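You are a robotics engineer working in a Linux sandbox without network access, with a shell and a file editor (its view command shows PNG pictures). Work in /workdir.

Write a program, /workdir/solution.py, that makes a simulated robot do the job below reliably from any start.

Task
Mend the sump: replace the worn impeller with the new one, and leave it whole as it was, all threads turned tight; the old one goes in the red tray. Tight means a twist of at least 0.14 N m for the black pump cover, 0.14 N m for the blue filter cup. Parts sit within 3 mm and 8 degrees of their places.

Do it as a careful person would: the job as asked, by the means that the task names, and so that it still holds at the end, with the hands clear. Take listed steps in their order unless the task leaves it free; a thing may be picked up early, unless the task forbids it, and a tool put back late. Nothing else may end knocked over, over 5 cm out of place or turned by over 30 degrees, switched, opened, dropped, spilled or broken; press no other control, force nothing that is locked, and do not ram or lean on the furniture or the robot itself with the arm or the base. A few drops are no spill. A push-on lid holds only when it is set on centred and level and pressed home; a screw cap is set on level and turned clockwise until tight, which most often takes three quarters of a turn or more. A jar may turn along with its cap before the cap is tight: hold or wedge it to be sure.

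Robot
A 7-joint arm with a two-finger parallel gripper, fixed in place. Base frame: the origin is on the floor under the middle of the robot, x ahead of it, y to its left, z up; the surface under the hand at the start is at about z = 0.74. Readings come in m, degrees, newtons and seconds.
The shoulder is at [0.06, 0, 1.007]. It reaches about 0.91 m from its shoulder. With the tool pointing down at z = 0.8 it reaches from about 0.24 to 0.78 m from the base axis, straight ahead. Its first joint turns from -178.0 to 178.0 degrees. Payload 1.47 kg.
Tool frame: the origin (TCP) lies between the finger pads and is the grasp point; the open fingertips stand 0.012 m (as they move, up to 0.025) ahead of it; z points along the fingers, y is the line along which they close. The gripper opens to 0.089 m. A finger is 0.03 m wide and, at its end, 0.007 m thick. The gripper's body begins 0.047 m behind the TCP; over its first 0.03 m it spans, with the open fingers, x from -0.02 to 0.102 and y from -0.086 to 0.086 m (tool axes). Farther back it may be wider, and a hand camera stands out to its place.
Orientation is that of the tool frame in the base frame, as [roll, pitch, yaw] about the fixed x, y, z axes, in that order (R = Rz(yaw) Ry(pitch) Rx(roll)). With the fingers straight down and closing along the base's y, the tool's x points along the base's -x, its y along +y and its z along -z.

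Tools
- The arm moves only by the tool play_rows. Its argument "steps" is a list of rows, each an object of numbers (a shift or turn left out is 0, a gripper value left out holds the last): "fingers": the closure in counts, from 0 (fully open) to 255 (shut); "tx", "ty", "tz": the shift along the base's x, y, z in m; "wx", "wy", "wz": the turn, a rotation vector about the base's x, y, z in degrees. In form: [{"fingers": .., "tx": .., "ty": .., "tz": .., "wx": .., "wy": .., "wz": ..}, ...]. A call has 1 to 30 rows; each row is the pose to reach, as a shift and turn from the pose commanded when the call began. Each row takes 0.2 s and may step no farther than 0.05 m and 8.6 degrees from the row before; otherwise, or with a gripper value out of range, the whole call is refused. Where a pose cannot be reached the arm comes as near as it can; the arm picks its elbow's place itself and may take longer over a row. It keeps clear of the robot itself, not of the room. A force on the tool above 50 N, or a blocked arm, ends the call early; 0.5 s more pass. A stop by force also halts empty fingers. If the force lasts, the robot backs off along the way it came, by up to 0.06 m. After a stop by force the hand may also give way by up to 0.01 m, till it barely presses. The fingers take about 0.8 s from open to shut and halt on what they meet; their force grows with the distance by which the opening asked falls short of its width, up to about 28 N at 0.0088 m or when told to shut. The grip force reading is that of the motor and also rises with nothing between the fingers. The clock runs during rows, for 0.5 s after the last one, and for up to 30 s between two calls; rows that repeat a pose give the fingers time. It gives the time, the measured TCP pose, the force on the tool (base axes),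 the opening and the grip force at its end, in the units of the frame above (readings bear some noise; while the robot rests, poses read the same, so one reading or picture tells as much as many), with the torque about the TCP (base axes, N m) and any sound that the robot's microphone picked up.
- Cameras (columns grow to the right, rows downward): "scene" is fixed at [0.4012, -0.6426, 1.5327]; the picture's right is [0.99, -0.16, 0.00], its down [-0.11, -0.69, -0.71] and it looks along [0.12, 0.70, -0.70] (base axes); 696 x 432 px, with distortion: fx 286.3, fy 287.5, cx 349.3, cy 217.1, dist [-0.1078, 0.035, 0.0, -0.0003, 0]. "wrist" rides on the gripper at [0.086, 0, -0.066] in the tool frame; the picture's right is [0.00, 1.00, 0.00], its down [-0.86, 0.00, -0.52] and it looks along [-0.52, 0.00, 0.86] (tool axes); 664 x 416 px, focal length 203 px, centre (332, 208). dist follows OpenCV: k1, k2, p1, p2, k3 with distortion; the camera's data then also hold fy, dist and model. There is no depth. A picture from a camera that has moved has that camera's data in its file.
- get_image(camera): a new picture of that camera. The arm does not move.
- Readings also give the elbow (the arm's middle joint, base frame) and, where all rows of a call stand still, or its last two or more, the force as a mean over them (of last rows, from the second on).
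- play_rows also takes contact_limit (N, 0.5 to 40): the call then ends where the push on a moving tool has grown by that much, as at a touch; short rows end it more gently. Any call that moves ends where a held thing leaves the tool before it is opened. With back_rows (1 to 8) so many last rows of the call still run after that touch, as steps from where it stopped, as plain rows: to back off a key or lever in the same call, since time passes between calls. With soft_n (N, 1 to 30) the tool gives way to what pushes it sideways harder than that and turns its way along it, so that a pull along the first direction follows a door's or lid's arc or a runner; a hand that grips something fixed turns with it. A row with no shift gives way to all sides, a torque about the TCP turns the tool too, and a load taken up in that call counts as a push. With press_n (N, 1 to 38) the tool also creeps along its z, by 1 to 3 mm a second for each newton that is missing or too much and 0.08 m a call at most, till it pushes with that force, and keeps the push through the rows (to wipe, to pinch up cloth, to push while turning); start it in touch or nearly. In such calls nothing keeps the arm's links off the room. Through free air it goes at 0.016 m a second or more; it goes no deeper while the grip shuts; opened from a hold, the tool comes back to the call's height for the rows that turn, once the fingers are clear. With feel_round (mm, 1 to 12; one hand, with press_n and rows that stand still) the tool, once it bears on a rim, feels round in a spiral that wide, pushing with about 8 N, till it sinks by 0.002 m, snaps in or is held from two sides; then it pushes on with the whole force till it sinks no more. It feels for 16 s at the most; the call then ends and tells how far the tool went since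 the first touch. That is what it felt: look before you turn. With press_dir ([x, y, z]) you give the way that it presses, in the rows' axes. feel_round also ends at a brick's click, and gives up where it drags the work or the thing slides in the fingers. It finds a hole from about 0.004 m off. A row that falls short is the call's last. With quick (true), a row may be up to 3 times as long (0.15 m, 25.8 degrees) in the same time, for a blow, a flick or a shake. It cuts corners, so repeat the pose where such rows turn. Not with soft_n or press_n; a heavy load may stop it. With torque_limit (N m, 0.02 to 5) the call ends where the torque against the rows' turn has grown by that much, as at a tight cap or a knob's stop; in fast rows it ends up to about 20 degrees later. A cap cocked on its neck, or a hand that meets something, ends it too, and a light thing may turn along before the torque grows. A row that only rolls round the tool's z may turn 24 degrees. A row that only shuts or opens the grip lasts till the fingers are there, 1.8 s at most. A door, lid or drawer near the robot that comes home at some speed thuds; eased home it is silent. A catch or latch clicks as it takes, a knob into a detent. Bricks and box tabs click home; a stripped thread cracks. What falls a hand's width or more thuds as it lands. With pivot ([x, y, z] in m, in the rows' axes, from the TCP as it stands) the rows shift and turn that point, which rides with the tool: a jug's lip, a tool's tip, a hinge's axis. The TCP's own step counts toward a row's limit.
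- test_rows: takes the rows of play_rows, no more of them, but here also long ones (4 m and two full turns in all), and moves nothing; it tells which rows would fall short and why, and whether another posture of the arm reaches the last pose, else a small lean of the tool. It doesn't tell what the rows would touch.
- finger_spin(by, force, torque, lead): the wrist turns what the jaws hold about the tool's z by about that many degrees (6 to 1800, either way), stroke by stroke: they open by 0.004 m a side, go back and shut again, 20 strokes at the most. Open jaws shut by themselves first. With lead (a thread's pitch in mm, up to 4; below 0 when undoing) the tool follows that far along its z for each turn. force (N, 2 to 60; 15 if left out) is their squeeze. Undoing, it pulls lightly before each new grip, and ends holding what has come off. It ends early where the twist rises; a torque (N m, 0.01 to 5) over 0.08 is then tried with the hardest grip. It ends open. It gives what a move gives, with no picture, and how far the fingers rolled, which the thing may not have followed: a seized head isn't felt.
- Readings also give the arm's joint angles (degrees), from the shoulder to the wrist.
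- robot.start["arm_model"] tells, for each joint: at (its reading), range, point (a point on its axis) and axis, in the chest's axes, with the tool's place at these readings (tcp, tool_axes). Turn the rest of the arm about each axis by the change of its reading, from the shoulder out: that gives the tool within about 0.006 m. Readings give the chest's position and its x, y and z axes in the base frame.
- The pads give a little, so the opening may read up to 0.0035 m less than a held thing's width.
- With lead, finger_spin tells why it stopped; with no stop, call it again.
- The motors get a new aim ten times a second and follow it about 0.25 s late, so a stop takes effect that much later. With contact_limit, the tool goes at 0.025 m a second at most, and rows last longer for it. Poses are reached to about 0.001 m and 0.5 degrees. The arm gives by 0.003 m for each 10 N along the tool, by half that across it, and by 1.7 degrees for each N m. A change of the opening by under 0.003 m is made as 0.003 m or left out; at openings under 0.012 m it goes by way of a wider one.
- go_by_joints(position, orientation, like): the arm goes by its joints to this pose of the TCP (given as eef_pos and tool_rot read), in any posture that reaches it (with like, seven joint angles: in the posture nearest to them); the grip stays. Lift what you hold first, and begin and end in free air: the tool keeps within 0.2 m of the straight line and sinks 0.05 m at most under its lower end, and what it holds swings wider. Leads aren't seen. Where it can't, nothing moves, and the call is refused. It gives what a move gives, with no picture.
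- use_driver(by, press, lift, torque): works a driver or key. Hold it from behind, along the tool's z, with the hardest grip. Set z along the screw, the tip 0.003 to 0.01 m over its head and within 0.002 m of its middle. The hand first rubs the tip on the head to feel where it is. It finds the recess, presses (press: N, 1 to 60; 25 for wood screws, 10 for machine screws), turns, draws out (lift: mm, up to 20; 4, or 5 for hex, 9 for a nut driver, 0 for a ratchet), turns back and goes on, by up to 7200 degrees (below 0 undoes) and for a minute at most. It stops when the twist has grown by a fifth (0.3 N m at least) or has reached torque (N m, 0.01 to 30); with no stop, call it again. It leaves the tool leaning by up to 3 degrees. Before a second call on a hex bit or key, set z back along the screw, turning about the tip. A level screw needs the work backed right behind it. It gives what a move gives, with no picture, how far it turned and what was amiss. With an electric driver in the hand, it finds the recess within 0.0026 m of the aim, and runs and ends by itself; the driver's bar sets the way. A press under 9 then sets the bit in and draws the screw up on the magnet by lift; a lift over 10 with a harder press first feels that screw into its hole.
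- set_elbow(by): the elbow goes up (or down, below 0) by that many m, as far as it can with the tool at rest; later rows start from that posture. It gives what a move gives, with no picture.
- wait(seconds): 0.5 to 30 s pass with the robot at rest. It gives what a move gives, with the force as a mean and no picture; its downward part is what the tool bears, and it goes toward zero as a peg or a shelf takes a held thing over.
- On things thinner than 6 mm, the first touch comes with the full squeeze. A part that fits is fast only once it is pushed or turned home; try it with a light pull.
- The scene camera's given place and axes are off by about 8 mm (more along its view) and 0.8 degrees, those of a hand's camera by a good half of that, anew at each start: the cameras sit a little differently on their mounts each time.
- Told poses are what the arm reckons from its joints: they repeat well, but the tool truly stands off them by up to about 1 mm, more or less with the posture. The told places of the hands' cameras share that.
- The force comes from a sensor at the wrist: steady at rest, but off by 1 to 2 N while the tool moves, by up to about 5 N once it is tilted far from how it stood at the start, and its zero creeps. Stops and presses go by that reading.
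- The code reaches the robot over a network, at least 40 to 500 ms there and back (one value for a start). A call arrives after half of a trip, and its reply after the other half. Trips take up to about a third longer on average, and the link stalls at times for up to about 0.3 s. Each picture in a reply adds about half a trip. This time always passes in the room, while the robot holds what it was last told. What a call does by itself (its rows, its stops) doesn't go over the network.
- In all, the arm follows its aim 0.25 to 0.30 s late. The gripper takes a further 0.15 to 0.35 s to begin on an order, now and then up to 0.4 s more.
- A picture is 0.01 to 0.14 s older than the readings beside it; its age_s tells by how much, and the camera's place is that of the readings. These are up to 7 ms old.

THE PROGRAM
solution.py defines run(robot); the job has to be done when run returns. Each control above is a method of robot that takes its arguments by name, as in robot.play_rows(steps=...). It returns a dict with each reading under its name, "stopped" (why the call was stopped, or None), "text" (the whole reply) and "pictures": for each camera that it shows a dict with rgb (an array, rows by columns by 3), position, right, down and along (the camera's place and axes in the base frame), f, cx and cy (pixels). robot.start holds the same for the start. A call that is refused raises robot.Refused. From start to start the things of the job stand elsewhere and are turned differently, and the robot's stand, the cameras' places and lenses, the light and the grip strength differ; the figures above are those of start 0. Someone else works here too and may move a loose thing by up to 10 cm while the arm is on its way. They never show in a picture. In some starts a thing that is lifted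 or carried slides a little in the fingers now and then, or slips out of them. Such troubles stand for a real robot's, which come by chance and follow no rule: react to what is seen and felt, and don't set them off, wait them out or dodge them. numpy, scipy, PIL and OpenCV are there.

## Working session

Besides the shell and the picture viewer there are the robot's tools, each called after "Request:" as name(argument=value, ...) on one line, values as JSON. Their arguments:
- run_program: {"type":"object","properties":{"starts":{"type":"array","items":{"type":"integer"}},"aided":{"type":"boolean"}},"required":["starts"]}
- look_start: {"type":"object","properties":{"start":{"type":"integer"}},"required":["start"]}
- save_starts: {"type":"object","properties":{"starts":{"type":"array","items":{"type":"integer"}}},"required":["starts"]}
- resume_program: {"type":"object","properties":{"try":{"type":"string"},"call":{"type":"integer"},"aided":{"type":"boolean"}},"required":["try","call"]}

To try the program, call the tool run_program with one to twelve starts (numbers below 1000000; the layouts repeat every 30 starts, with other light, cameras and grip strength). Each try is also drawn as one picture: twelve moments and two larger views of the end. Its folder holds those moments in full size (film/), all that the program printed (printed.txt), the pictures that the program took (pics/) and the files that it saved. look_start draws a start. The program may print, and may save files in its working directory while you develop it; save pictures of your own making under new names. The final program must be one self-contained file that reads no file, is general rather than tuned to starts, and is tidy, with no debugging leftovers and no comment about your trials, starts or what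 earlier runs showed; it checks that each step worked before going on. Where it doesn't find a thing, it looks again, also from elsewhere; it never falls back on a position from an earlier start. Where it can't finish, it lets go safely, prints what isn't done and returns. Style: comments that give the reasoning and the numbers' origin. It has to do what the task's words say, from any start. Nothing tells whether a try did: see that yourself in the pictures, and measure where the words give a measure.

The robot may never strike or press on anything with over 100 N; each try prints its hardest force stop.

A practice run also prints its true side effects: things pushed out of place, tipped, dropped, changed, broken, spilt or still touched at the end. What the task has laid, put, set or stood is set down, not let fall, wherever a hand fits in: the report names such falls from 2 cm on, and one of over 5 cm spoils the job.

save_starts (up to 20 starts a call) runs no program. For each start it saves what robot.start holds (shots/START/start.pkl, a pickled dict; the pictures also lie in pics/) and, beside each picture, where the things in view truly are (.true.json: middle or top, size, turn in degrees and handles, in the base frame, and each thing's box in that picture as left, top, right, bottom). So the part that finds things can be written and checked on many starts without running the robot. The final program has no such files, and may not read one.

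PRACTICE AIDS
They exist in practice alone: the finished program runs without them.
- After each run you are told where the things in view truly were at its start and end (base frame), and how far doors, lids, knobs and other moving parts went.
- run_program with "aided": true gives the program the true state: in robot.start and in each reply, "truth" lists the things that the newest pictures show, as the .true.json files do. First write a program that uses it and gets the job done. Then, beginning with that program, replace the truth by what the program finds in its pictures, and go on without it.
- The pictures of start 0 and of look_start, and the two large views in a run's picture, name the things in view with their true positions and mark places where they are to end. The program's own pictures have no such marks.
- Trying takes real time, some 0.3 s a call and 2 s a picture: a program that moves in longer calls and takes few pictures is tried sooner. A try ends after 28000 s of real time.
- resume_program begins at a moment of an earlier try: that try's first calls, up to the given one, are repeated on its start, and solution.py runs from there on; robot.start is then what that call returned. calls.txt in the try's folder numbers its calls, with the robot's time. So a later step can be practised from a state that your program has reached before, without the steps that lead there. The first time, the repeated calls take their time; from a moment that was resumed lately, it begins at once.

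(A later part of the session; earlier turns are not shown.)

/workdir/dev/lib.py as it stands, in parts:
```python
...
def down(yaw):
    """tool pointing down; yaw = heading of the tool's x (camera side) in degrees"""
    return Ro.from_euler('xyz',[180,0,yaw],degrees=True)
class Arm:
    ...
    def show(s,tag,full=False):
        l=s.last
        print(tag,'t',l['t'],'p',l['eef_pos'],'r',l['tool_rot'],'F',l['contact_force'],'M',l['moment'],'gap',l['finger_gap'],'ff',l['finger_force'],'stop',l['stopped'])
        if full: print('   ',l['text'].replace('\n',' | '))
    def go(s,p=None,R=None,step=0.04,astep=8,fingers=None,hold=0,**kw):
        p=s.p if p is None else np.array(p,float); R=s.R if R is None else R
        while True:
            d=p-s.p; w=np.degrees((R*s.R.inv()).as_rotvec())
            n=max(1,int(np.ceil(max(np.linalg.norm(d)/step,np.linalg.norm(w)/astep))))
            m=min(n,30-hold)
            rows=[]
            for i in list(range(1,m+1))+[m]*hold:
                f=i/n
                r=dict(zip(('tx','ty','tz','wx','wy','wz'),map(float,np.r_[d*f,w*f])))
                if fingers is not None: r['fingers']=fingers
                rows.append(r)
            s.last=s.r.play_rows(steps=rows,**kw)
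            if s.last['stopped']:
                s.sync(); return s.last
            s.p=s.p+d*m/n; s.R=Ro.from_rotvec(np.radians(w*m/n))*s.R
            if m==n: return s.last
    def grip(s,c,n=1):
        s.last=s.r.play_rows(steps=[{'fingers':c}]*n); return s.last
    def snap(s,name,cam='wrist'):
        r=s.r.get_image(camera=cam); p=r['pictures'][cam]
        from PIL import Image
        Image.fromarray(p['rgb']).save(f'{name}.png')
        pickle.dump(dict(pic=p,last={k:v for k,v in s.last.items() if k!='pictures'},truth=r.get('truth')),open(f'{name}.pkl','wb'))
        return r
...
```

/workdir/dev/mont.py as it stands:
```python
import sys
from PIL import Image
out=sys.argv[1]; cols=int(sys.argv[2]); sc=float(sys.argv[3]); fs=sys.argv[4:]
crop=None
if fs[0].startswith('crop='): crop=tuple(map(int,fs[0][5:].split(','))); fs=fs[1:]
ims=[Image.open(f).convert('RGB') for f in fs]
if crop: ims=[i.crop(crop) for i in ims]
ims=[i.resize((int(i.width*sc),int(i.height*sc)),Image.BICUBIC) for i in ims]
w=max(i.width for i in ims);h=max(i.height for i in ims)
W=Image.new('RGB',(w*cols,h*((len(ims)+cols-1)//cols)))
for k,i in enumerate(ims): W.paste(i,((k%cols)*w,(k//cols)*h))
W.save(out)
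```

View /tmp/m.png

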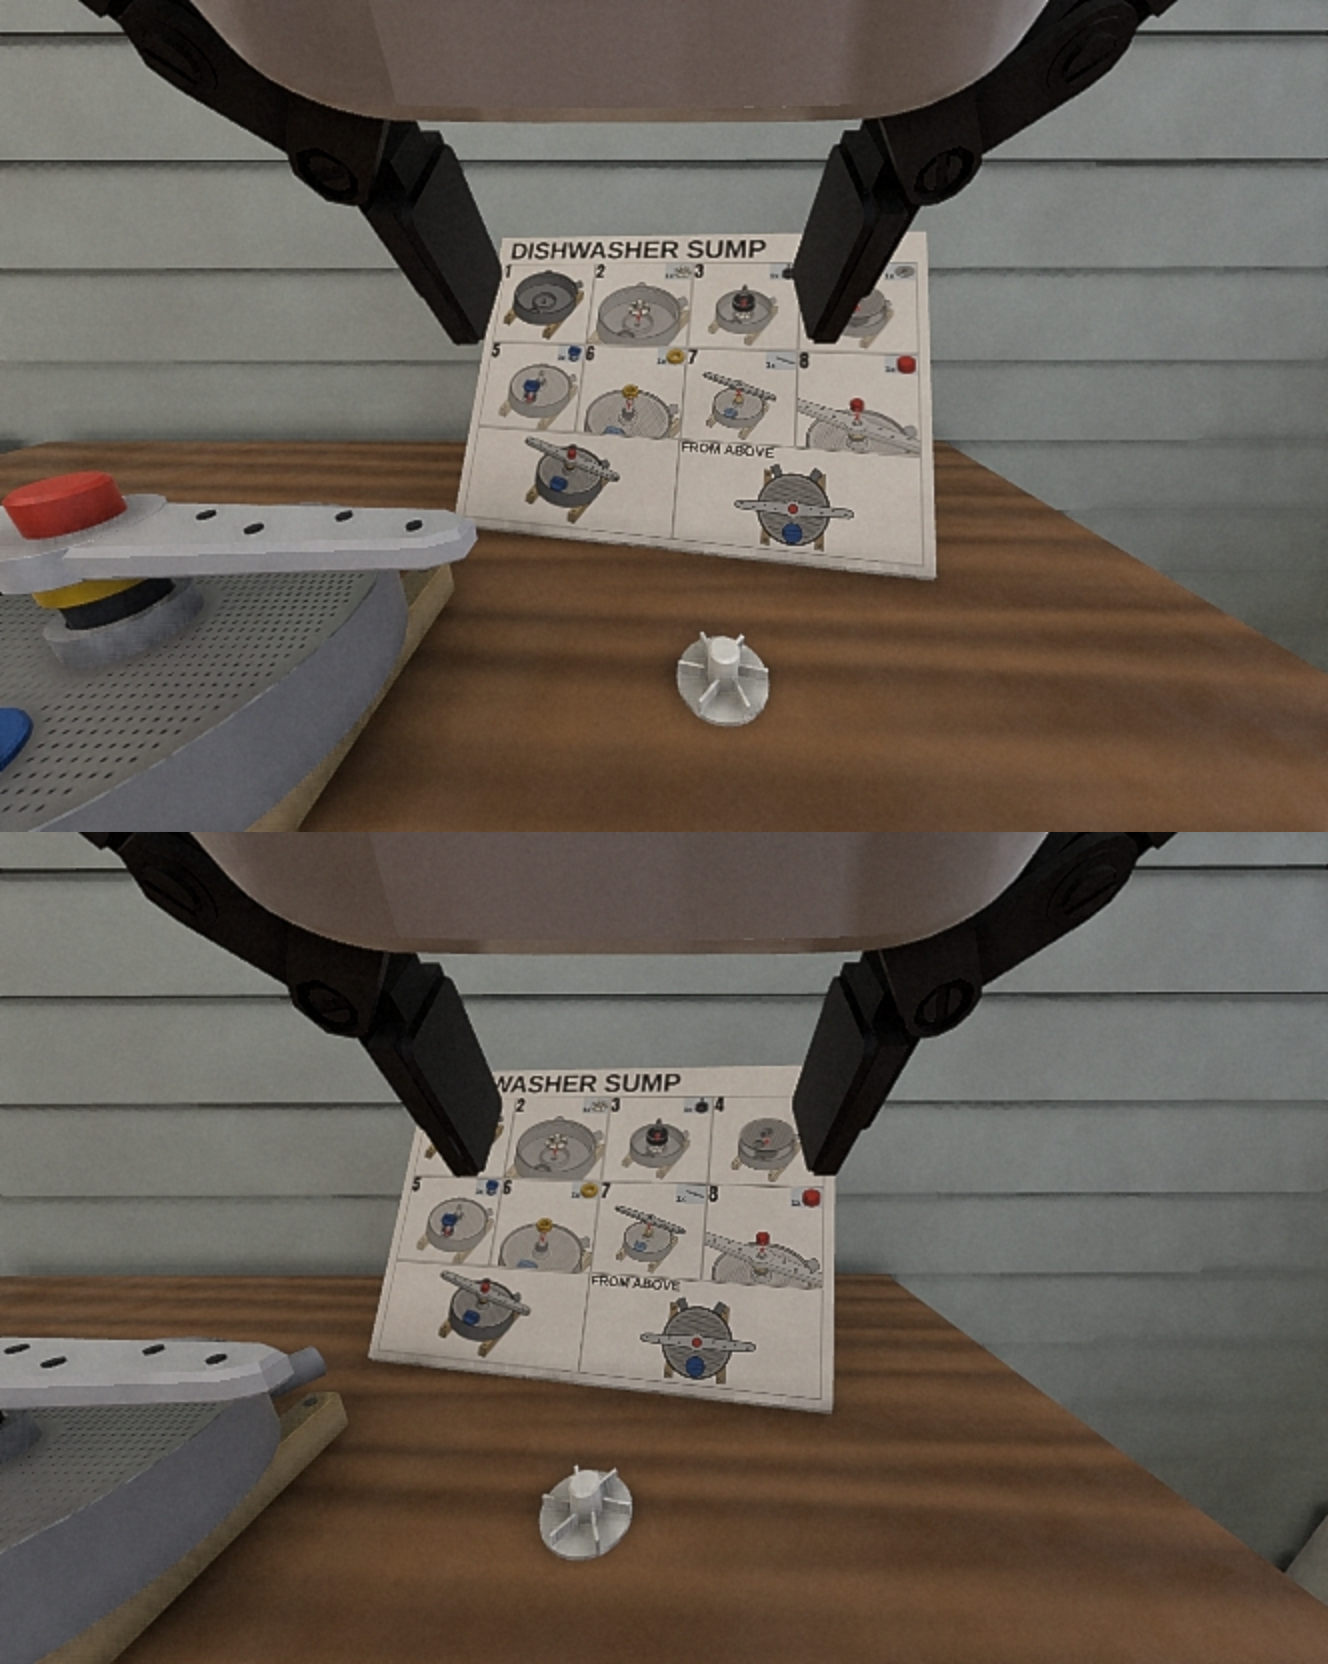

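```bash
cd /workdir; python3 - <<'E'
s=open('dev/lib.py').read()
s=s.replace("if s.last['stopped']:\n","if s.last['stopped'] or 'out of reach' in s.last['text']:\n                if not s.last['stopped']: print('REACH',s.last['text'][s.last['text'].find('out of reach'):][:150])\n")
s=s.replace("print('   ',l['text'].replace('\\n',' | '))","print('   ',' | '.join(x for x in l['text'].split('\\n')[7:] if not x.startswith(('chest','elbow'))))")
open('dev/lib.py','w').write(s)
E
cat > dev/e2.py <<'E'
def run(robot):
    a=Arm(robot)
    a.go([0.5,-0.2,1.1],down(180))
    R=Ro.from_euler('y',-50,degrees=True)*down(180)
    a.go([0.6,-0.3,1.05],R)
    for i,(x,y,z) in enumerate([(0.72,-0.27,1.0),(0.74,-0.36,1.0),(0.72,-0.43,1.0)]):
        a.go([x,y,z],R); a.show('b',True); a.snap(f'board{i}')
    a.go([0.55,-0.2,1.05],down(180))
    a.go([0.65,-0.06,0.93],down(180)); a.show('c',True); a.snap('s0')
    a.go([0.584,-0.06,0.88],down(180)); a.snap('s1')
    a.go([0.65,-0.06,0.93],down(180))
    a.go([0.65,-0.06,0.93],down(-90)); a.show('c',True);a.snap('s2')
    a.go([0.65,-0.06,0.93],down(0)); a.show('c',True);a.snap('s3')
    a.go([0.65,-0.06,1.0],down(-90)); 
    a.go([0.607,-0.344,1.0],down(-170)); 
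    a.go([0.607,-0.344,0.78],down(-170)); a.show('c',True);a.snap('i0')
    a.go([0.647,-0.344,0.80],down(-170)); a.show('c',True);a.snap('i1')
    a.go([0.6,-0.34,1.0],down(-170))
E
cat dev/lib.py dev/e2.py > solution.py
```

```text
(no output)
```

Request:
run_program(starts=[4], aided=true)

```text
start 4: the program ran to its end; ended at 42 s after 25 calls; force stops 0; side effects: none; picture: runs/005_start4/film.png
truly, at the start (base frame, m): new impeller middle [0.607, -0.344, 0.752], turned 100.0 degrees; steel screen middle [0.65, -0.06, 0.821], turned -90.0 degrees; yellow bearing ring middle [0.65, -0.06, 0.85], turned -90.0 degrees; grey spray arm middle [0.65, -0.06, 0.864], turned -90.0 degrees; black pump cover middle [0.65, -0.06, 0.83], turned -90.0 degrees; blue filter cup middle [0.584, -0.06, 0.805], turned -90.0 degrees; red hub cap middle [0.65, -0.06, 0.882], turned -90.0 degrees; sump tray top [0.76, 0.24, 0.744], turned -90.0 degrees
truly, at the end (base frame, m): new impeller middle [0.607, -0.344, 0.752], turned 100.0 degrees; steel screen middle [0.65, -0.06, 0.821], turned -90.0 degrees; yellow bearing ring middle [0.65, -0.06, 0.85], turned -90.0 degrees; grey spray arm middle [0.65, -0.06, 0.864], turned -90.0 degrees; black pump cover middle [0.65, -0.06, 0.83], turned -90.0 degrees; blue filter cup middle [0.584, -0.06, 0.805], turned -90.0 degrees; red hub cap middle [0.65, -0.06, 0.882], turned -90.0 degrees; sump leaflet middle [0.855, -0.393, 0.873], turned -98.0 degrees
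b t 5.8 p [0.7206, -0.2701, 1.0003] r [-179.9, 49.9, -179.8] F [-0.3, -1.0, -0.9] M [0.09, -0.13, 0.12] gap 0.0888 ff 0.1 stop None
    joint angles: [-22.0, 23.6, -1.7, 97.7, 59.9, 21.4, 106.6] | joints allow a turn about the tool's z of: [70.0, -360.0]
b t 7.8 p [0.7408, -0.3587, 1.0] r [179.9, 49.9, -179.7] F [-0.4, -0.3, -1.1] M [0.04, -0.17, 0.04] gap 0.0888 ff 0.2 stop None
    joint angles: [-28.0, 35.6, -4.7, 79.4, 56.2, 31.8, 108.4] | joints allow a turn about the tool's z of: [70.0, -340.0]
b t 9.6 p [0.7209, -0.4295, 1.0002] r [179.9, 49.9, -179.8] F [-0.7, -0.5, -1.2] M [0.05, -0.19, 0.05] gap 0.0888 ff 0.0 stop None
    joint angles: [-34.7, 41.5, -5.7, 69.4, 55.7, 39.6, 106.9] | joints allow a turn about the tool's z of: [70.0, -330.0]
c t 15.4 p [0.6494, -0.0606, 0.9297] r [-180.0, 0.1, -179.8] F [0.0, -0.1, 0.0] M [0.01, 0.0, 0.0] gap 0.0888 ff 0.1 stop None
    joint angles: [5.7, 25.9, -14.4, 89.4, 6.8, 65.4, 169.7] | joints allow a turn about the tool's z of: [10.0, -360.0]
c t 23.5 p [0.6509, -0.0604, 0.9301] r [-180.0, 0.0, -90.0] F [0.2, 0.2, -0.1] M [-0.03, 0.03, 0.0] gap 0.0888 ff 0.1 stop None
    joint angles: [-6.1, 25.6, 0.3, 88.8, -0.1, 65.5, 84.2] | joints allow a turn about the tool's z of: [100.0, -290.0]
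c t 27.5 p [0.6506, -0.0602, 0.93] r [180.0, 0.0, 0.1] F [-0.1, -0.1, 0.0] M [0.01, -0.01, 0.0] gap 0.0888 ff 0.1 stop None
    joint angles: [-16.1, 26.1, 12.8, 89.0, -6.2, 65.6, -2.1] | joints allow a turn about the tool's z of: [190.0, -200.0]
c t 36.4 p [0.6078, -0.3441, 0.7803] r [180.0, 0.0, -169.8] F [0.1, -0.4, 0.4] M [0.06, 0.01, -0.01] gap 0.0888 ff 0.0 stop None
    joint angles: [-22.3, 47.8, -13.7, 79.4, 12.5, 54.3, 130.8] | joints allow a turn about the tool's z of: [60.0, -340.0]
c t 38.2 p [0.6471, -0.3446, 0.7992] r [179.9, -0.2, -169.9] F [-0.1, -0.1, -0.2] M [0.01, -0.02, -0.01] gap 0.0888 ff 0.1 stop None
    joint angles: [-22.4, 54.4, -13.6, 64.3, 12.3, 62.9, 133.7] | joints allow a turn about the tool's z of: [50.0, -330.0]
```

```bash
cd /workdir/runs/005_start4; python3 -c "
from PIL import Image
for i in range(3): Image.open(f'board{i}.png').rotate(180).crop((130,60,560,416)).save(f'/tmp/b{i}.png')"
python3 /workdir/dev/mont.py /tmp/m.png 2 2.2 /tmp/b0.png /tmp/b1.png;python3 /workdir/dev/mont.py /tmp/m2.png 3 1.6 crop=140,60,524,400 s0.png s1.png s2.png s3.png i0.png i1.png
```

```text
(no output)
```

View /tmp/m.png

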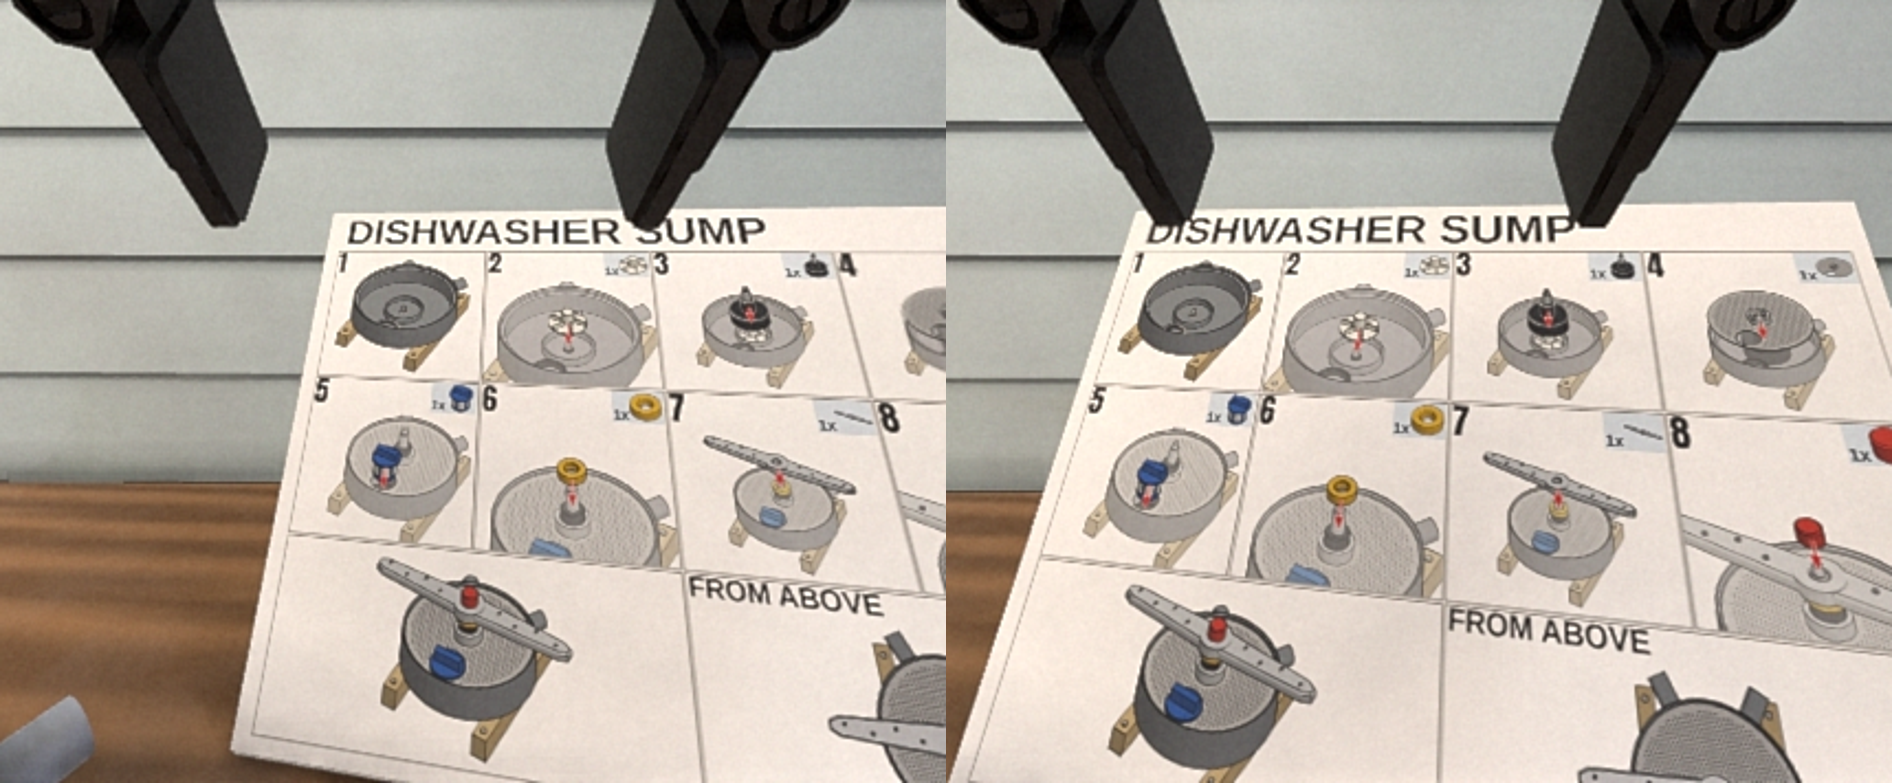

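View /tmp/m2.png

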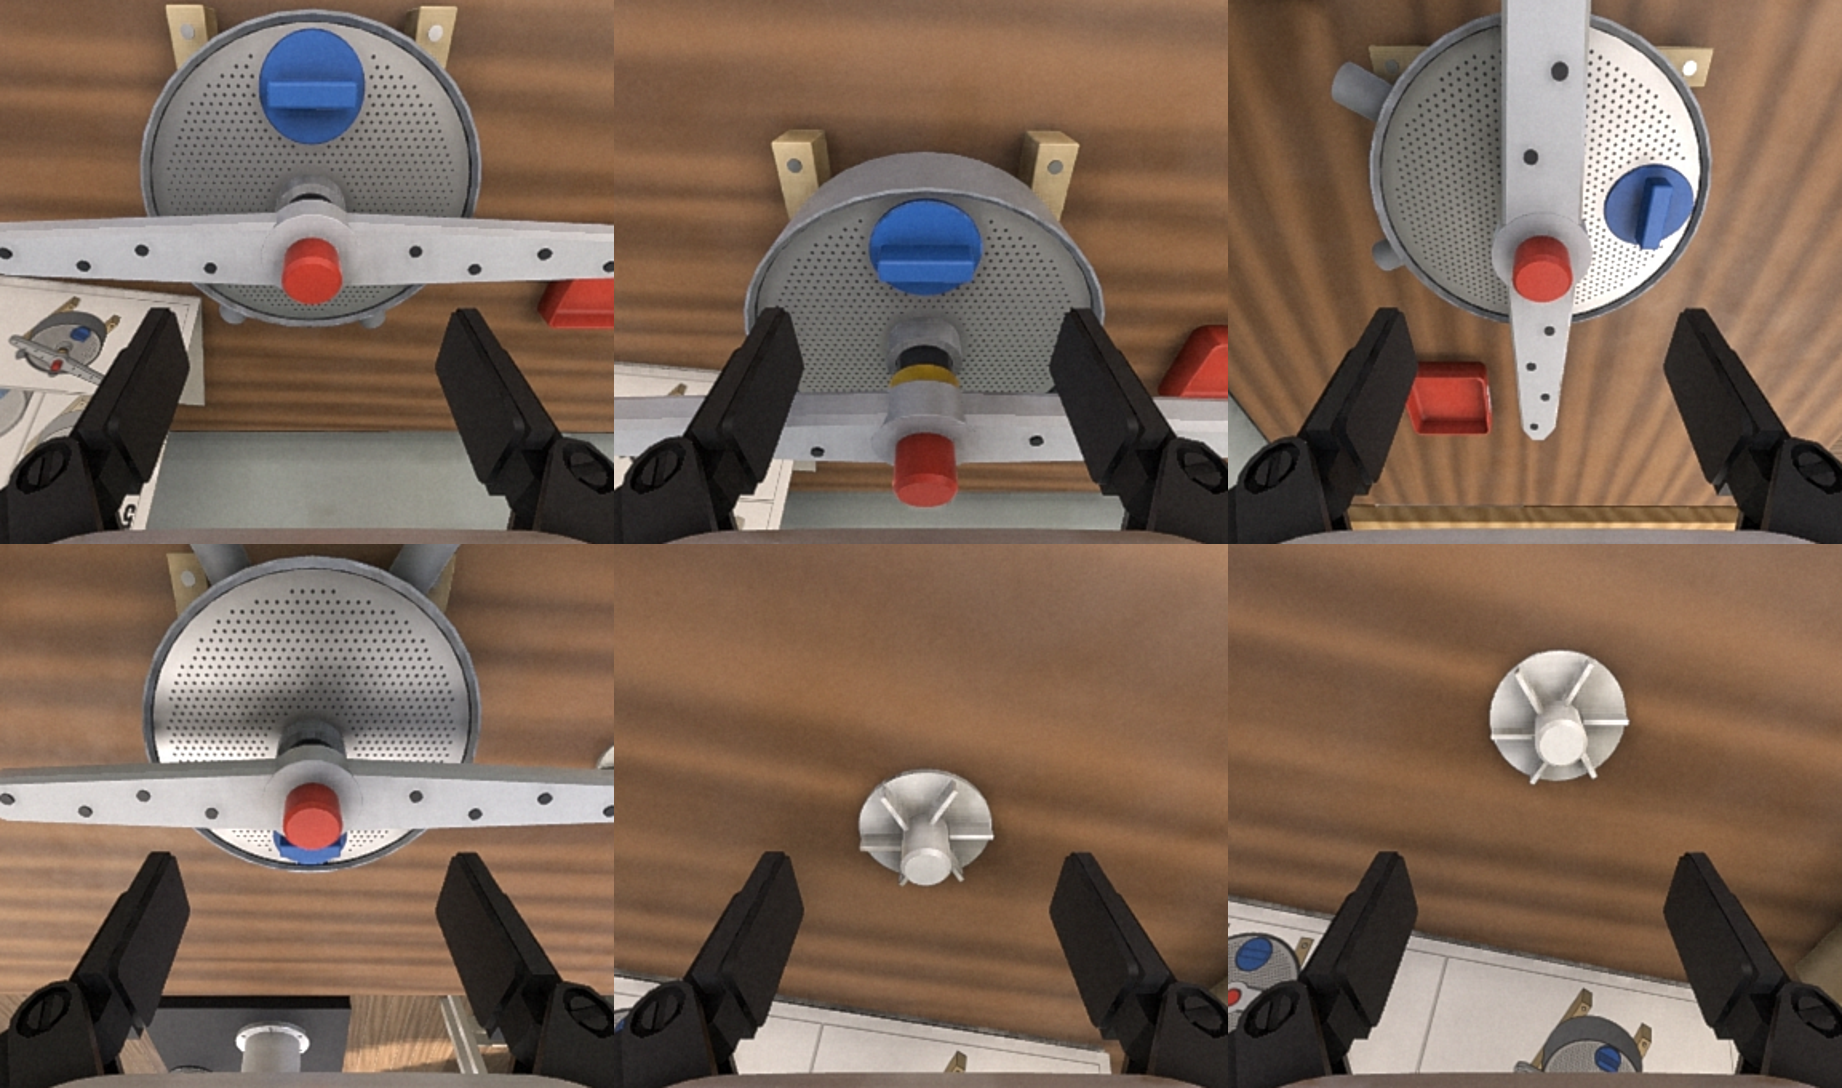

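```bash
cd /workdir; cat >> dev/lib.py <<'E'
def cnt(g): return int(round(np.interp(g,[0,0.0889],[255,0])))
def tr(a,*names):
    for t in a.last.get('truth',[]):
        if any(n in t['name'] for n in names): print('     T',t['name'],t.get('centre'),'yaw',t['yaw'],'tilt',t.get('tilt'),t.get('foot_top_z'),t['size'])
def put(a,xy,z,yaw,hi=0.95,open_=0,name=None):
    a.go([a.p[0],a.p[1],hi]); a.go([xy[0],xy[1],hi],down(yaw)); a.go([xy[0],xy[1],z+0.01])
    a.go([xy[0],xy[1],z-0.004],step=0.002,contact_limit=3); a.show('put',True)
    a.grip(open_); a.go(a.p+[0,0,0.04])
    if name: a.last=a.snap(name)
    a.go([xy[0],xy[1],hi])
E
cat > dev/e3.py <<'E'
def run(robot):
    a=Arm(robot); ys=-0.06; Y=-90
    a.go([0.5,-0.1,1.05],down(Y))
    for c in range(0,256,15):
        a.grip(c); print(c,a.last['finger_gap'],a.last['finger_force'],end='; ')
    a.snap('closed')
    a.grip(100)
    a.go([0.65,ys,0.95]); a.go([0.65,ys,0.900]); a.grip(255); a.show('cap',True)
    for i in range(10):
        a.go(a.p+[0,0,0.002],hold=2); a.show('pull',True); tr(a,'cap')
    a.go([0.65,ys,0.95]); a.last=a.snap('cap_up'); tr(a,'cap')
    put(a,(0.50,ys+0.14),0.767,Y,open_=100,name='cap_put'); tr(a,'cap')
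    a.grip(40); a.go([0.65,ys,0.95]); a.snap('nocap')
    a.go([0.65,ys,0.882]); a.grip(255); a.show('arm',True); a.snap('armgrip')
    for i in range(4):
        a.go(a.p+[0,0,0.004],hold=2); a.show('pull'); tr(a,'arm')
    a.go([0.65,ys,0.95]); a.last=a.snap('arm_up'); tr(a,'arm')
    put(a,(0.36,ys+0.2),0.766,Y,open_=40,name='arm_put'); tr(a,'arm')
    a.grip(80); a.go([0.65,ys,0.95]); a.snap('noarm')
    a.go([0.65,ys,0.870]); a.snap('noarm2'); a.grip(255); a.show('ring',True)
    for i in range(4):
        a.go(a.p+[0,0,0.004],hold=2); a.show('pull'); tr(a,'ring')
    a.go([0.65,ys,0.95]); a.last=a.snap('ring_up'); tr(a,'ring')
    put(a,(0.50,ys+0.22),0.766,Y,open_=80,name='ring_put'); tr(a,'ring')
    a.go([0.584,ys,0.95]); a.grip(150); a.go([0.584,ys,0.845]); a.snap('cup0'); a.grip(255); a.show('cup',True)
E
cat dev/lib.py dev/e3.py > solution.py
```

```text
(no output)
```

Request:
run_program(starts=[4], aided=true)

```text
start 4: the program ran to its end; ended at 131 s after 89 calls; force stops 0; side effects: sump cup is still touched; picture: runs/006_start4/film.png
truly, at the start (base frame, m): new impeller middle [0.607, -0.344, 0.752], turned 100.0 degrees; steel screen middle [0.65, -0.06, 0.821], turned -90.0 degrees; yellow bearing ring middle [0.65, -0.06, 0.85], turned -90.0 degrees; grey spray arm middle [0.65, -0.06, 0.864], turned -90.0 degrees; black pump cover middle [0.65, -0.06, 0.83], turned -90.0 degrees; blue filter cup middle [0.584, -0.06, 0.805], turned -90.0 degrees; red hub cap middle [0.65, -0.06, 0.882], turned -90.0 degrees; sump tray top [0.76, 0.24, 0.744], turned -90.0 degrees
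truly, at the end (base frame, m): new impeller middle [0.607, -0.344, 0.752], turned 100.0 degrees; steel screen middle [0.65, -0.06, 0.821], turned -90.0 degrees; grey spray arm middle [0.36, 0.14, 0.748], turned -90.0 degrees; black pump cover middle [0.65, -0.06, 0.83], turned -90.0 degrees; blue filter cup middle [0.584, -0.06, 0.805], turned -90.0 degrees; red hub cap middle [0.501, 0.08, 0.748], turned -90.0 degrees; sump tray top [0.76, 0.24, 0.744], turned -90.0 degrees; red tray middle [0.76, 0.24, 0.752], turned -90.0 degrees; sump leaflet middle [0.855, -0.393, 0.873], turned -98.0 degrees
z of: [60.0, -290.0] | stopped in row 8: the force on the tool changed by as much as was asked; the commanded pose now lies on the row's line, as far along as the tool got
     T grey spray arm [0.36, 0.14, 0.748] yaw -90.0 tilt 0 [0.74, 0.756] [0.324, 0.047, 0.016]
ring t 102.8 p [0.6491, -0.0598, 0.8705] r [-179.9, 0.0, -90.0] F [0.0, 0.1, 0.1] M [0.0, -0.02, 0.01] gap 0.036 ff 27.8 stop None
    finger_force: 27.8 | joint angles: [-8.2, 28.6, 3.0, 94.4, -1.7, 56.9, 85.3] | joints allow a turn about the tool's z of: [100.0, -290.0]
pull t 104.2 p [0.6496, -0.0598, 0.8739] r [-179.9, 0.0, -90.0] F [-0.2, 0.1, -0.2] M [-0.02, -0.02, 0.0] gap 0.036 ff 28.0 stop None
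     T yellow bearing ring [0.65, -0.06, 0.854] yaw -90.0 tilt 0 [0.847, 0.86] [0.036, 0.036, 0.012]
pull t 105.6 p [0.6495, -0.0598, 0.8779] r [-179.9, 0.0, -90.0] F [0.0, 0.0, -0.1] M [0.01, 0.01, -0.01] gap 0.036 ff 28.0 stop None
     T yellow bearing ring [0.65, -0.06, 0.857] yaw -90.0 tilt 0 [0.851, 0.863] [0.036, 0.036, 0.012]
pull t 107.0 p [0.6493, -0.0598, 0.8822] r [-179.9, 0.0, -90.0] F [-0.1, 0.1, -0.4] M [-0.01, -0.01, 0.0] gap 0.036 ff 27.6 stop None
     T yellow bearing ring [0.65, -0.06, 0.862] yaw -90.0 tilt 0 [0.856, 0.868] [0.036, 0.036, 0.012]
pull t 108.4 p [0.6497, -0.06, 0.8859] r [-179.9, 0.0, -90.0] F [0.0, 0.1, 0.0] M [-0.02, 0.0, 0.01] gap 0.036 ff 27.6 stop None
     T yellow bearing ring [0.65, -0.06, 0.865] yaw -90.0 tilt 0 [0.859, 0.871] [0.036, 0.036, 0.012]
     T yellow bearing ring [0.651, -0.06, 0.929] yaw -90.0 tilt 0 [0.923, 0.935] [0.036, 0.036, 0.012]
put t 118.5 p [0.501, 0.1601, 0.7667] r [179.8, 0.0, -90.0] F [0.0, -0.1, 0.5] M [0.0, -0.01, 0.0] gap 0.036 ff 27.5 stop stopped in row 8: the force on the tool changed by as much as was asked; the commanded pose now lies on the row's line, as far along as the tool got
    joint angles: [9.7, 20.1, 10.0, 128.6, -6.4, 32.0, 114.6] | joints allow a turn about the tool's z of: [110.0, -330.0] | stopped in row 8: the force on the tool changed by as much as was asked; the commanded pose now lies on the row's line, as far along as the tool got
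     T yellow bearing ring [0.501, 0.16, 0.746] yaw -90.0 tilt 0 [0.74, 0.752] [0.036, 0.036, 0.012]
cup t 131.0 p [0.5836, -0.0601, 0.8451] r [179.9, 0.0, -90.0] F [2.3, 0.3, 0.0] M [-0.06, -0.06, 0.01] gap 0.012 ff 27.6 stop None
    finger_force: 27.6 | joint angles: [-5.2, 19.4, -1.5, 113.1, 0.7, 47.7, 83.0] | joints allow a turn about the tool's z of: [100.0, -290.0]
```

```bash
cd /workdir/runs/006_start4; grep -v "joint angles" printed.txt | head -42 | cut -c1-700 | sed 's/the force on the tool changed.*//' ; python3 /workdir/dev/mont.py /tmp/m2.png 3 1.6 crop=170,110,494,360 closed.png cap_up.png nocap.png armgrip.png arm_up.png noarm.png noarm2.png ring_up.png cup0.png
```

```text
0 0.0888 0.1; 15 0.084 0.0; 30 0.078 0.1; 45 0.0728 0.0; 60 0.068 0.0; 75 0.0628 0.0; 90 0.058 0.1; 105 0.052 0.2; 120 0.0468 0.1; 135 0.042 0.1; 150 0.0368 0.1; 165 0.0308 0.0; 180 0.026 0.1; 195 0.0208 0.0; 210 0.016 0.0; 225 0.01 0.1; 240 0.0048 0.0; 255 0.0 22.7; cap t 37.4 p [0.6498, -0.0604, 0.9002] r [179.9, 0.0, -90.0] F [-2.9, 0.0, 0.8] M [0.02, 0.05, 0.0] gap 0.026 ff 27.2 stop None
pull t 38.8 p [0.6497, -0.0604, 0.9003] r [-180.0, 0.0, -90.0] F [0.2, 0.0, -4.7] M [-0.01, -0.06, 0.03] gap 0.026 ff 28.1 stop None
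     T red hub cap [0.65, -0.06, 0.882] yaw -90.0 tilt 0 [0.873, 0.89] [0.026, 0.026, 0.017]
pull t 40.2 p [0.65, -0.0602, 0.905] r [-180.0, 0.0, -90.0] F [-1.6, 0.0, 0.7] M [0.02, 0.02, 0.0] gap 0.026 ff 27.4 stop None
     T red hub cap [0.65, -0.06, 0.887] yaw -90.0 tilt 0 [0.878, 0.895] [0.026, 0.026, 0.017]
pull t 41.6 p [0.6501, -0.0602, 0.9063] r [-180.0, 0.0, -90.0] F [-0.2, 0.2, 0.0] M [-0.03, 0.0, 0.01] gap 0.026 ff 27.8 stop None
     T red hub cap [0.65, -0.06, 0.888] yaw -90.0 tilt 0 [0.879, 0.896] [0.026, 0.026, 0.017]
pull t 43.0 p [0.6501, -0.0602, 0.9084] r [-180.0, 0.0, -90.0] F [-0.2, 0.0, 0.1] M [-0.01, 0.01, 0.0] gap 0.026 ff 27.3 stop None
     T red hub cap [0.65, -0.06, 0.89] yaw -90.0 tilt 0 [0.881, 0.898] [0.026, 0.026, 0.017]
pull t 44.3 p [0.6502, -0.0602, 0.9103] r [-180.0, 0.0, -90.0] F [0.0, 0.0, 0.0] M [0.0, 0.0, -0.02] gap 0.026 ff 27.6 stop None
     T red hub cap [0.65, -0.06, 0.892] yaw -90.0 tilt 0 [0.883, 0.9] [0.026, 0.026, 0.017]
pull t 45.7 p [0.6501, -0.0603, 0.912] r [-180.0, 0.0, -90.0] F [0.0, 0.1, 0.0] M [-0.01, 0.0, 0.0] gap 0.026 ff 28.2 stop None
     T red hub cap [0.65, -0.06, 0.893] yaw -90.0 tilt 0 [0.885, 0.902] [0.026, 0.026, 0.017]
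pull t 47.1 p [0.6501, -0.0601, 0.9137] r [-180.0, 0.0, -90.0] F [-0.2, 0.0, -0.1] M [-0.01, -0.02, 0.0] gap 0.026 ff 27.4 stop None
     T red hub cap [0.65, -0.06, 0.895] yaw -90.0 tilt 0 [0.887, 0.904] [0.026, 0.026, 0.017]
pull t 48.5 p [0.6499, -0.06, 0.9159] r [-180.0, 0.0, -90.0] F [-0.1, 0.0, -0.1] M [0.01, -0.01, 0.0] gap 0.026 ff 27.9 stop None
     T red hub cap [0.65, -0.06, 0.897] yaw -90.0 tilt 0 [0.889, 0.906] [0.026, 0.026, 0.017]
pull t 50.0 p [0.6501, -0.0603, 0.918] r [-180.0, 0.0, -90.0] F [-0.1, 0.1, -0.1] M [-0.01, -0.01, 0.01] gap 0.026 ff 28.2 stop None
     T red hub cap [0.65, -0.06, 0.9] yaw -90.0 tilt 0 [0.891, 0.908] [0.026, 0.026, 0.017]
pull t 51.4 p [0.6502, -0.06, 0.92] r [-180.0, 0.0, -90.0] F [-0.1, 0.1, 0.1] M [-0.01, 0.0, -0.01] gap 0.026 ff 27.9 stop None
     T red hub cap [0.65, -0.06, 0.901] yaw -90.0 tilt 0 [0.893, 0.91] [0.026, 0.026, 0.017]
     T red hub cap [0.65, -0.06, 0.931] yaw -90.0 tilt 0 [0.923, 0.94] [0.026, 0.026, 0.017]
put t 60.4 p [0.5005, 0.08, 0.7673] r [-180.0, 0.0, -90.0] F [-0.3, -0.1, 0.3] M [0.01, -0.02, 0.0] gap 0.026 ff 27.9 stop stopped in row 8: 
     T red hub cap [0.501, 0.08, 0.748] yaw -90.0 tilt 0 [0.74, 0.757] [0.026, 0.026, 0.017]
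arm t 72.8 p [0.6495, -0.0603, 0.8822] r [-180.0, 0.0, -90.0] F [0.0, 0.0, 0.0] M [-0.01, 0.0, 0.0] gap 0.0472 ff 28.1 stop None
pull t 74.9 p [0.6494, -0.0603, 0.8853] r [-180.0, 0.0, -90.0] F [-0.1, 0.0, -1.3] M [-0.01, -0.01, 0.0] gap 0.0472 ff 27.4 stop None
     T grey spray arm [0.65, -0.06, 0.867] yaw -90.0 tilt 0 [0.859, 0.875] [0.324, 0.047, 0.016]
pull t 76.2 p [0.6494, -0.0601, 0.8894] r [-180.0, 0.0, -90.0] F [-0.1, 0.0, -1.1] M [0.01, -0.01, 0.0] gap 0.0472 ff 27.3 stop None
     T grey spray arm [0.65, -0.06, 0.871] yaw -90.0 tilt 0 [0.863, 0.879] [0.324, 0.047, 0.016]
pull t 77.6 p [0.6494, -0.06, 0.8936] r [-180.0, 0.0, -90.0] F [0.0, 0.0, -1.0] M [-0.01, 0.0, 0.0] gap 0.0472 ff 27.5 stop None
     T grey spray arm [0.65, -0.06, 0.876] yaw -90.0 tilt 0 [0.868, 0.884] [0.324, 0.047, 0.016]
pull t 79.0 p [0.6497, -0.0601, 0.8976] r [-180.0, 0.0, -90.0] F [0.0, 0.2, -1.1] M [-0.02, 0.0, 0.0] gap 0.0472 ff 27.7 stop None
     T grey spray arm [0.65, -0.06, 0.88] yaw -90.0 tilt 0 [0.872, 0.888] [0.324, 0.047, 0.016]
     T grey spray arm [0.65, -0.06, 0.932] yaw -90.0 tilt 0 [0.924, 0.94] [0.324, 0.047, 0.016]
put t 89.0 p [0.3597, 0.1404, 0.7664] r [-179.9, 0.0, -90.0] F [0.0, 0.0, 0.4] M [-0.03, -0.04, 0.01] gap 0.0472 ff 27.4 stop stopped in row 8: 
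     T grey spray arm [0.36, 0.14, 0.748] yaw -90.0 tilt 0 [0.74, 0.756] [0.324, 0.047, 0.016]
ring t 102.8 p [0.6491, -0.0598, 0.8705] r [-179.9, 0.0, -90.0] F [0.0, 0.1, 0.1] M [0.0, -0.02, 0.01] gap 0.036 ff 27.8 stop None
pull t 104.2 p [0.6496, -0.0598, 0.8739] r [-179.9, 0.0, -90.0] F [-0.2, 0.1, -0.2] M [-0.02, -0.02, 0.0] gap 0.036 ff 28.0 stop None
     T yellow bearing ring [0.65, -0.06, 0.854] yaw -90.0 tilt 0 [0.847, 0.86] [0.036, 0.036, 0.012]
pull t 105.6 p [0.6495, -0.0598, 0.8779] r [-179.9, 0.0, -90.0] F [0.0, 0.0, -0.1] M [0.01, 0.01, -0.01] gap 0.036 ff 28.0 stop None
     T yellow bearing ring [0.65, -0.06, 0.857] yaw -90.0 tilt 0 [0.851, 0.863] [0.036, 0.036, 0.012]
pull t 107.0 p [0.6493, -0.0598, 0.8822] r [-179.9, 0.0, -90.0] F [-0.1, 0.1, -0.4] M [-0.01, -0.01, 0.0] gap 0.036 ff 27.6 stop None
```

View /tmp/m2.png

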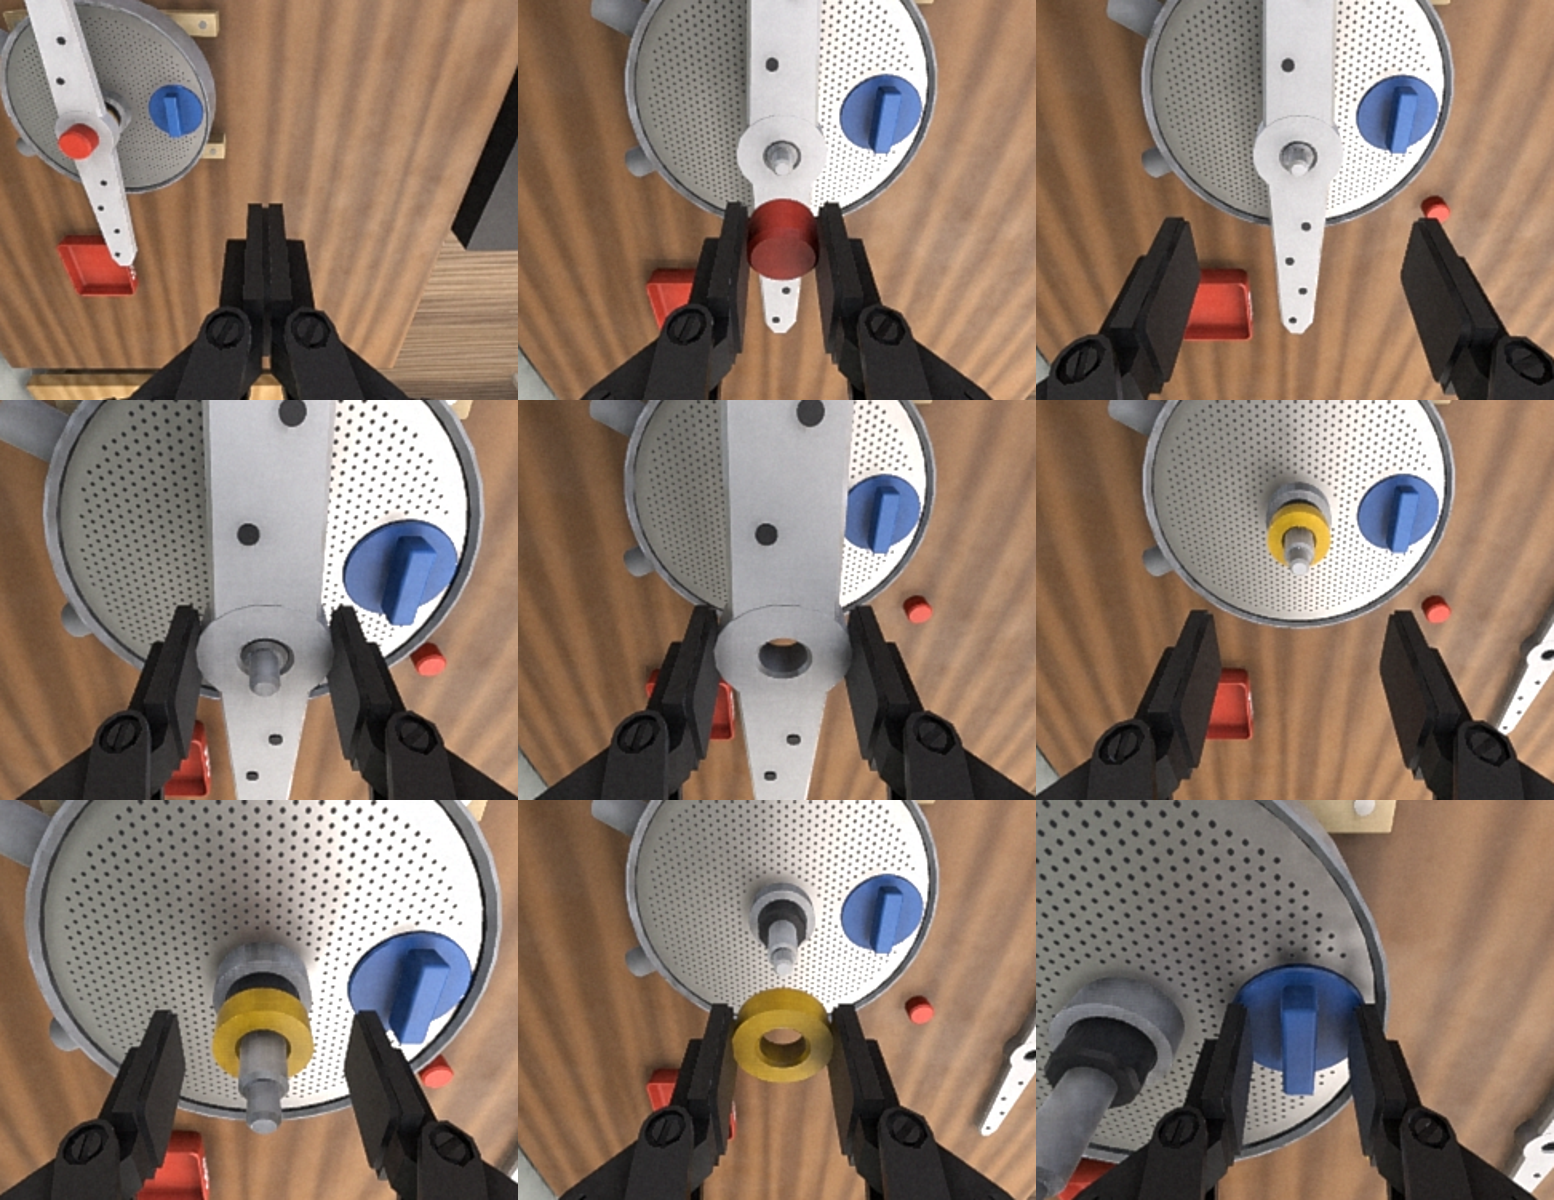

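```bash
cd /workdir; cat > dev/e4.py <<'E'
def run(robot):
    a=Arm(robot); ys=-0.06; Y=-90
    a.last=robot.get_image(camera='wrist')
    for k in range(14):
        a.go(R=Ro.from_euler('z',(5 if k<2 else 20),degrees=True)*a.R,hold=2); a.show('un'); tr(a,'cup')
        if a.last['contact_force'][2]>1: a.go(a.p+[0,0,a.last['contact_force'][2]*0.0003])
    a.snap('c1')
E
cat dev/lib.py dev/e4.py > solution.py
```

```text
(no output)
```

Request:
resume_program(try="006_start4", call=89, aided=true)

```text
start 4: the program ran to its end; ended at 160 s after 20 calls; force stops 0; side effects: sump cup is still touched; picture: runs/007_start4/film.png
truly, at the start (base frame, m): new impeller middle [0.607, -0.344, 0.752], turned 100.0 degrees; steel screen middle [0.65, -0.06, 0.821], turned -90.0 degrees; yellow bearing ring middle [0.65, -0.06, 0.85], turned -90.0 degrees; grey spray arm middle [0.65, -0.06, 0.864], turned -90.0 degrees; black pump cover middle [0.65, -0.06, 0.83], turned -90.0 degrees; blue filter cup middle [0.584, -0.06, 0.805], turned -90.0 degrees; red hub cap middle [0.65, -0.06, 0.882], turned -90.0 degrees; sump tray top [0.76, 0.24, 0.744], turned -90.0 degrees
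truly, at the end (base frame, m): new impeller middle [0.607, -0.344, 0.752], turned 100.0 degrees; steel screen middle [0.65, -0.06, 0.821], turned -90.0 degrees; grey spray arm middle [0.36, 0.14, 0.748], turned -90.0 degrees; black pump cover middle [0.65, -0.06, 0.83], turned -90.0 degrees; blue filter cup middle [0.584, -0.06, 0.808], turned 160.0 degrees; red hub cap middle [0.501, 0.08, 0.748], turned -90.0 degrees; sump tray top [0.76, 0.24, 0.744], turned -90.0 degrees; red tray middle [0.76, 0.24, 0.752], turned -90.0 degrees; sump leaflet middle [0.855, -0.393, 0.873], turned -98.0 degrees
 p [0.5835, -0.0603, 0.8455] r [179.9, 0.1, -40.0] F [-1.0, 0.2, 2.5] M [-0.03, 0.01, -0.03] gap 0.012 ff 28.0 stop None
     T blue filter cup [0.584, -0.06, 0.806] yaw -40.0 tilt 0 [0.777, 0.835] [0.054, 0.054, 0.058]
un t 140.6 p [0.5836, -0.0603, 0.8457] r [179.9, 0.1, -19.7] F [-0.1, 0.1, 0.3] M [-0.02, -0.02, 0.02] gap 0.012 ff 27.7 stop None
     T blue filter cup [0.584, -0.06, 0.806] yaw -20.0 tilt 0 [0.777, 0.835] [0.054, 0.054, 0.058]
un t 142.3 p [0.5836, -0.0603, 0.8459] r [179.9, 0.1, 0.1] F [0.0, -0.1, 0.1] M [-0.03, -0.01, -0.01] gap 0.012 ff 28.4 stop None
     T blue filter cup [0.584, -0.06, 0.806] yaw 0.0 tilt 0 [0.777, 0.835] [0.054, 0.054, 0.058]
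un t 144.1 p [0.5836, -0.0604, 0.8461] r [180.0, 0.1, 20.0] F [-0.9, 0.3, 2.3] M [-0.03, 0.02, 0.0] gap 0.012 ff 28.5 stop None
     T blue filter cup [0.584, -0.06, 0.806] yaw 20.0 tilt 0 [0.777, 0.835] [0.054, 0.054, 0.058]
un t 146.9 p [0.5834, -0.0606, 0.8467] r [180.0, 0.1, 39.9] F [0.0, -0.1, 0.1] M [-0.01, -0.01, 0.02] gap 0.012 ff 27.7 stop None
     T blue filter cup [0.584, -0.06, 0.807] yaw 40.0 tilt 0 [0.778, 0.836] [0.054, 0.054, 0.058]
un t 148.7 p [0.5835, -0.0606, 0.847] r [180.0, 0.1, 60.2] F [-0.1, -0.1, 0.2] M [-0.07, -0.01, 0.02] gap 0.012 ff 28.7 stop None
     T blue filter cup [0.584, -0.06, 0.807] yaw 60.0 tilt 0 [0.778, 0.836] [0.054, 0.054, 0.058]
un t 150.5 p [0.5835, -0.0607, 0.8472] r [-180.0, 0.0, 79.9] F [-0.8, 0.1, 2.4] M [-0.01, 0.02, 0.0] gap 0.012 ff 27.2 stop None
     T blue filter cup [0.584, -0.06, 0.807] yaw 80.0 tilt 0 [0.778, 0.836] [0.054, 0.054, 0.058]
un t 153.3 p [0.5837, -0.0607, 0.8473] r [180.0, 0.0, 100.1] F [0.1, 0.0, 0.3] M [-0.02, -0.01, 0.0] gap 0.012 ff 27.9 stop None
     T blue filter cup [0.584, -0.06, 0.807] yaw 100.0 tilt 0 [0.778, 0.836] [0.054, 0.054, 0.058]
un t 155.1 p [0.5836, -0.0606, 0.8476] r [179.9, 0.0, 120.2] F [2.9, 0.3, -0.9] M [-0.01, 0.01, -0.03] gap 0.012 ff 28.1 stop None
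     T blue filter cup [0.584, -0.06, 0.807] yaw 120.0 tilt 0 [0.778, 0.836] [0.054, 0.054, 0.058]
un t 156.9 p [0.5837, -0.0606, 0.8478] r [179.9, 0.0, 140.2] F [2.7, 0.1, 1.0] M [-0.02, 0.06, -0.02] gap 0.012 ff 28.2 stop None
     T blue filter cup [0.584, -0.06, 0.808] yaw 140.0 tilt 0 [0.779, 0.837] [0.054, 0.054, 0.058]
un t 158.7 p [0.5836, -0.0605, 0.8477] r [179.9, 0.0, 160.3] F [2.4, 0.2, 1.6] M [0.0, 0.05, -0.03] gap 0.012 ff 27.9 stop None
     T blue filter cup [0.584, -0.06, 0.808] yaw 160.0 tilt 0 [0.779, 0.837] [0.054, 0.054, 0.058]
```

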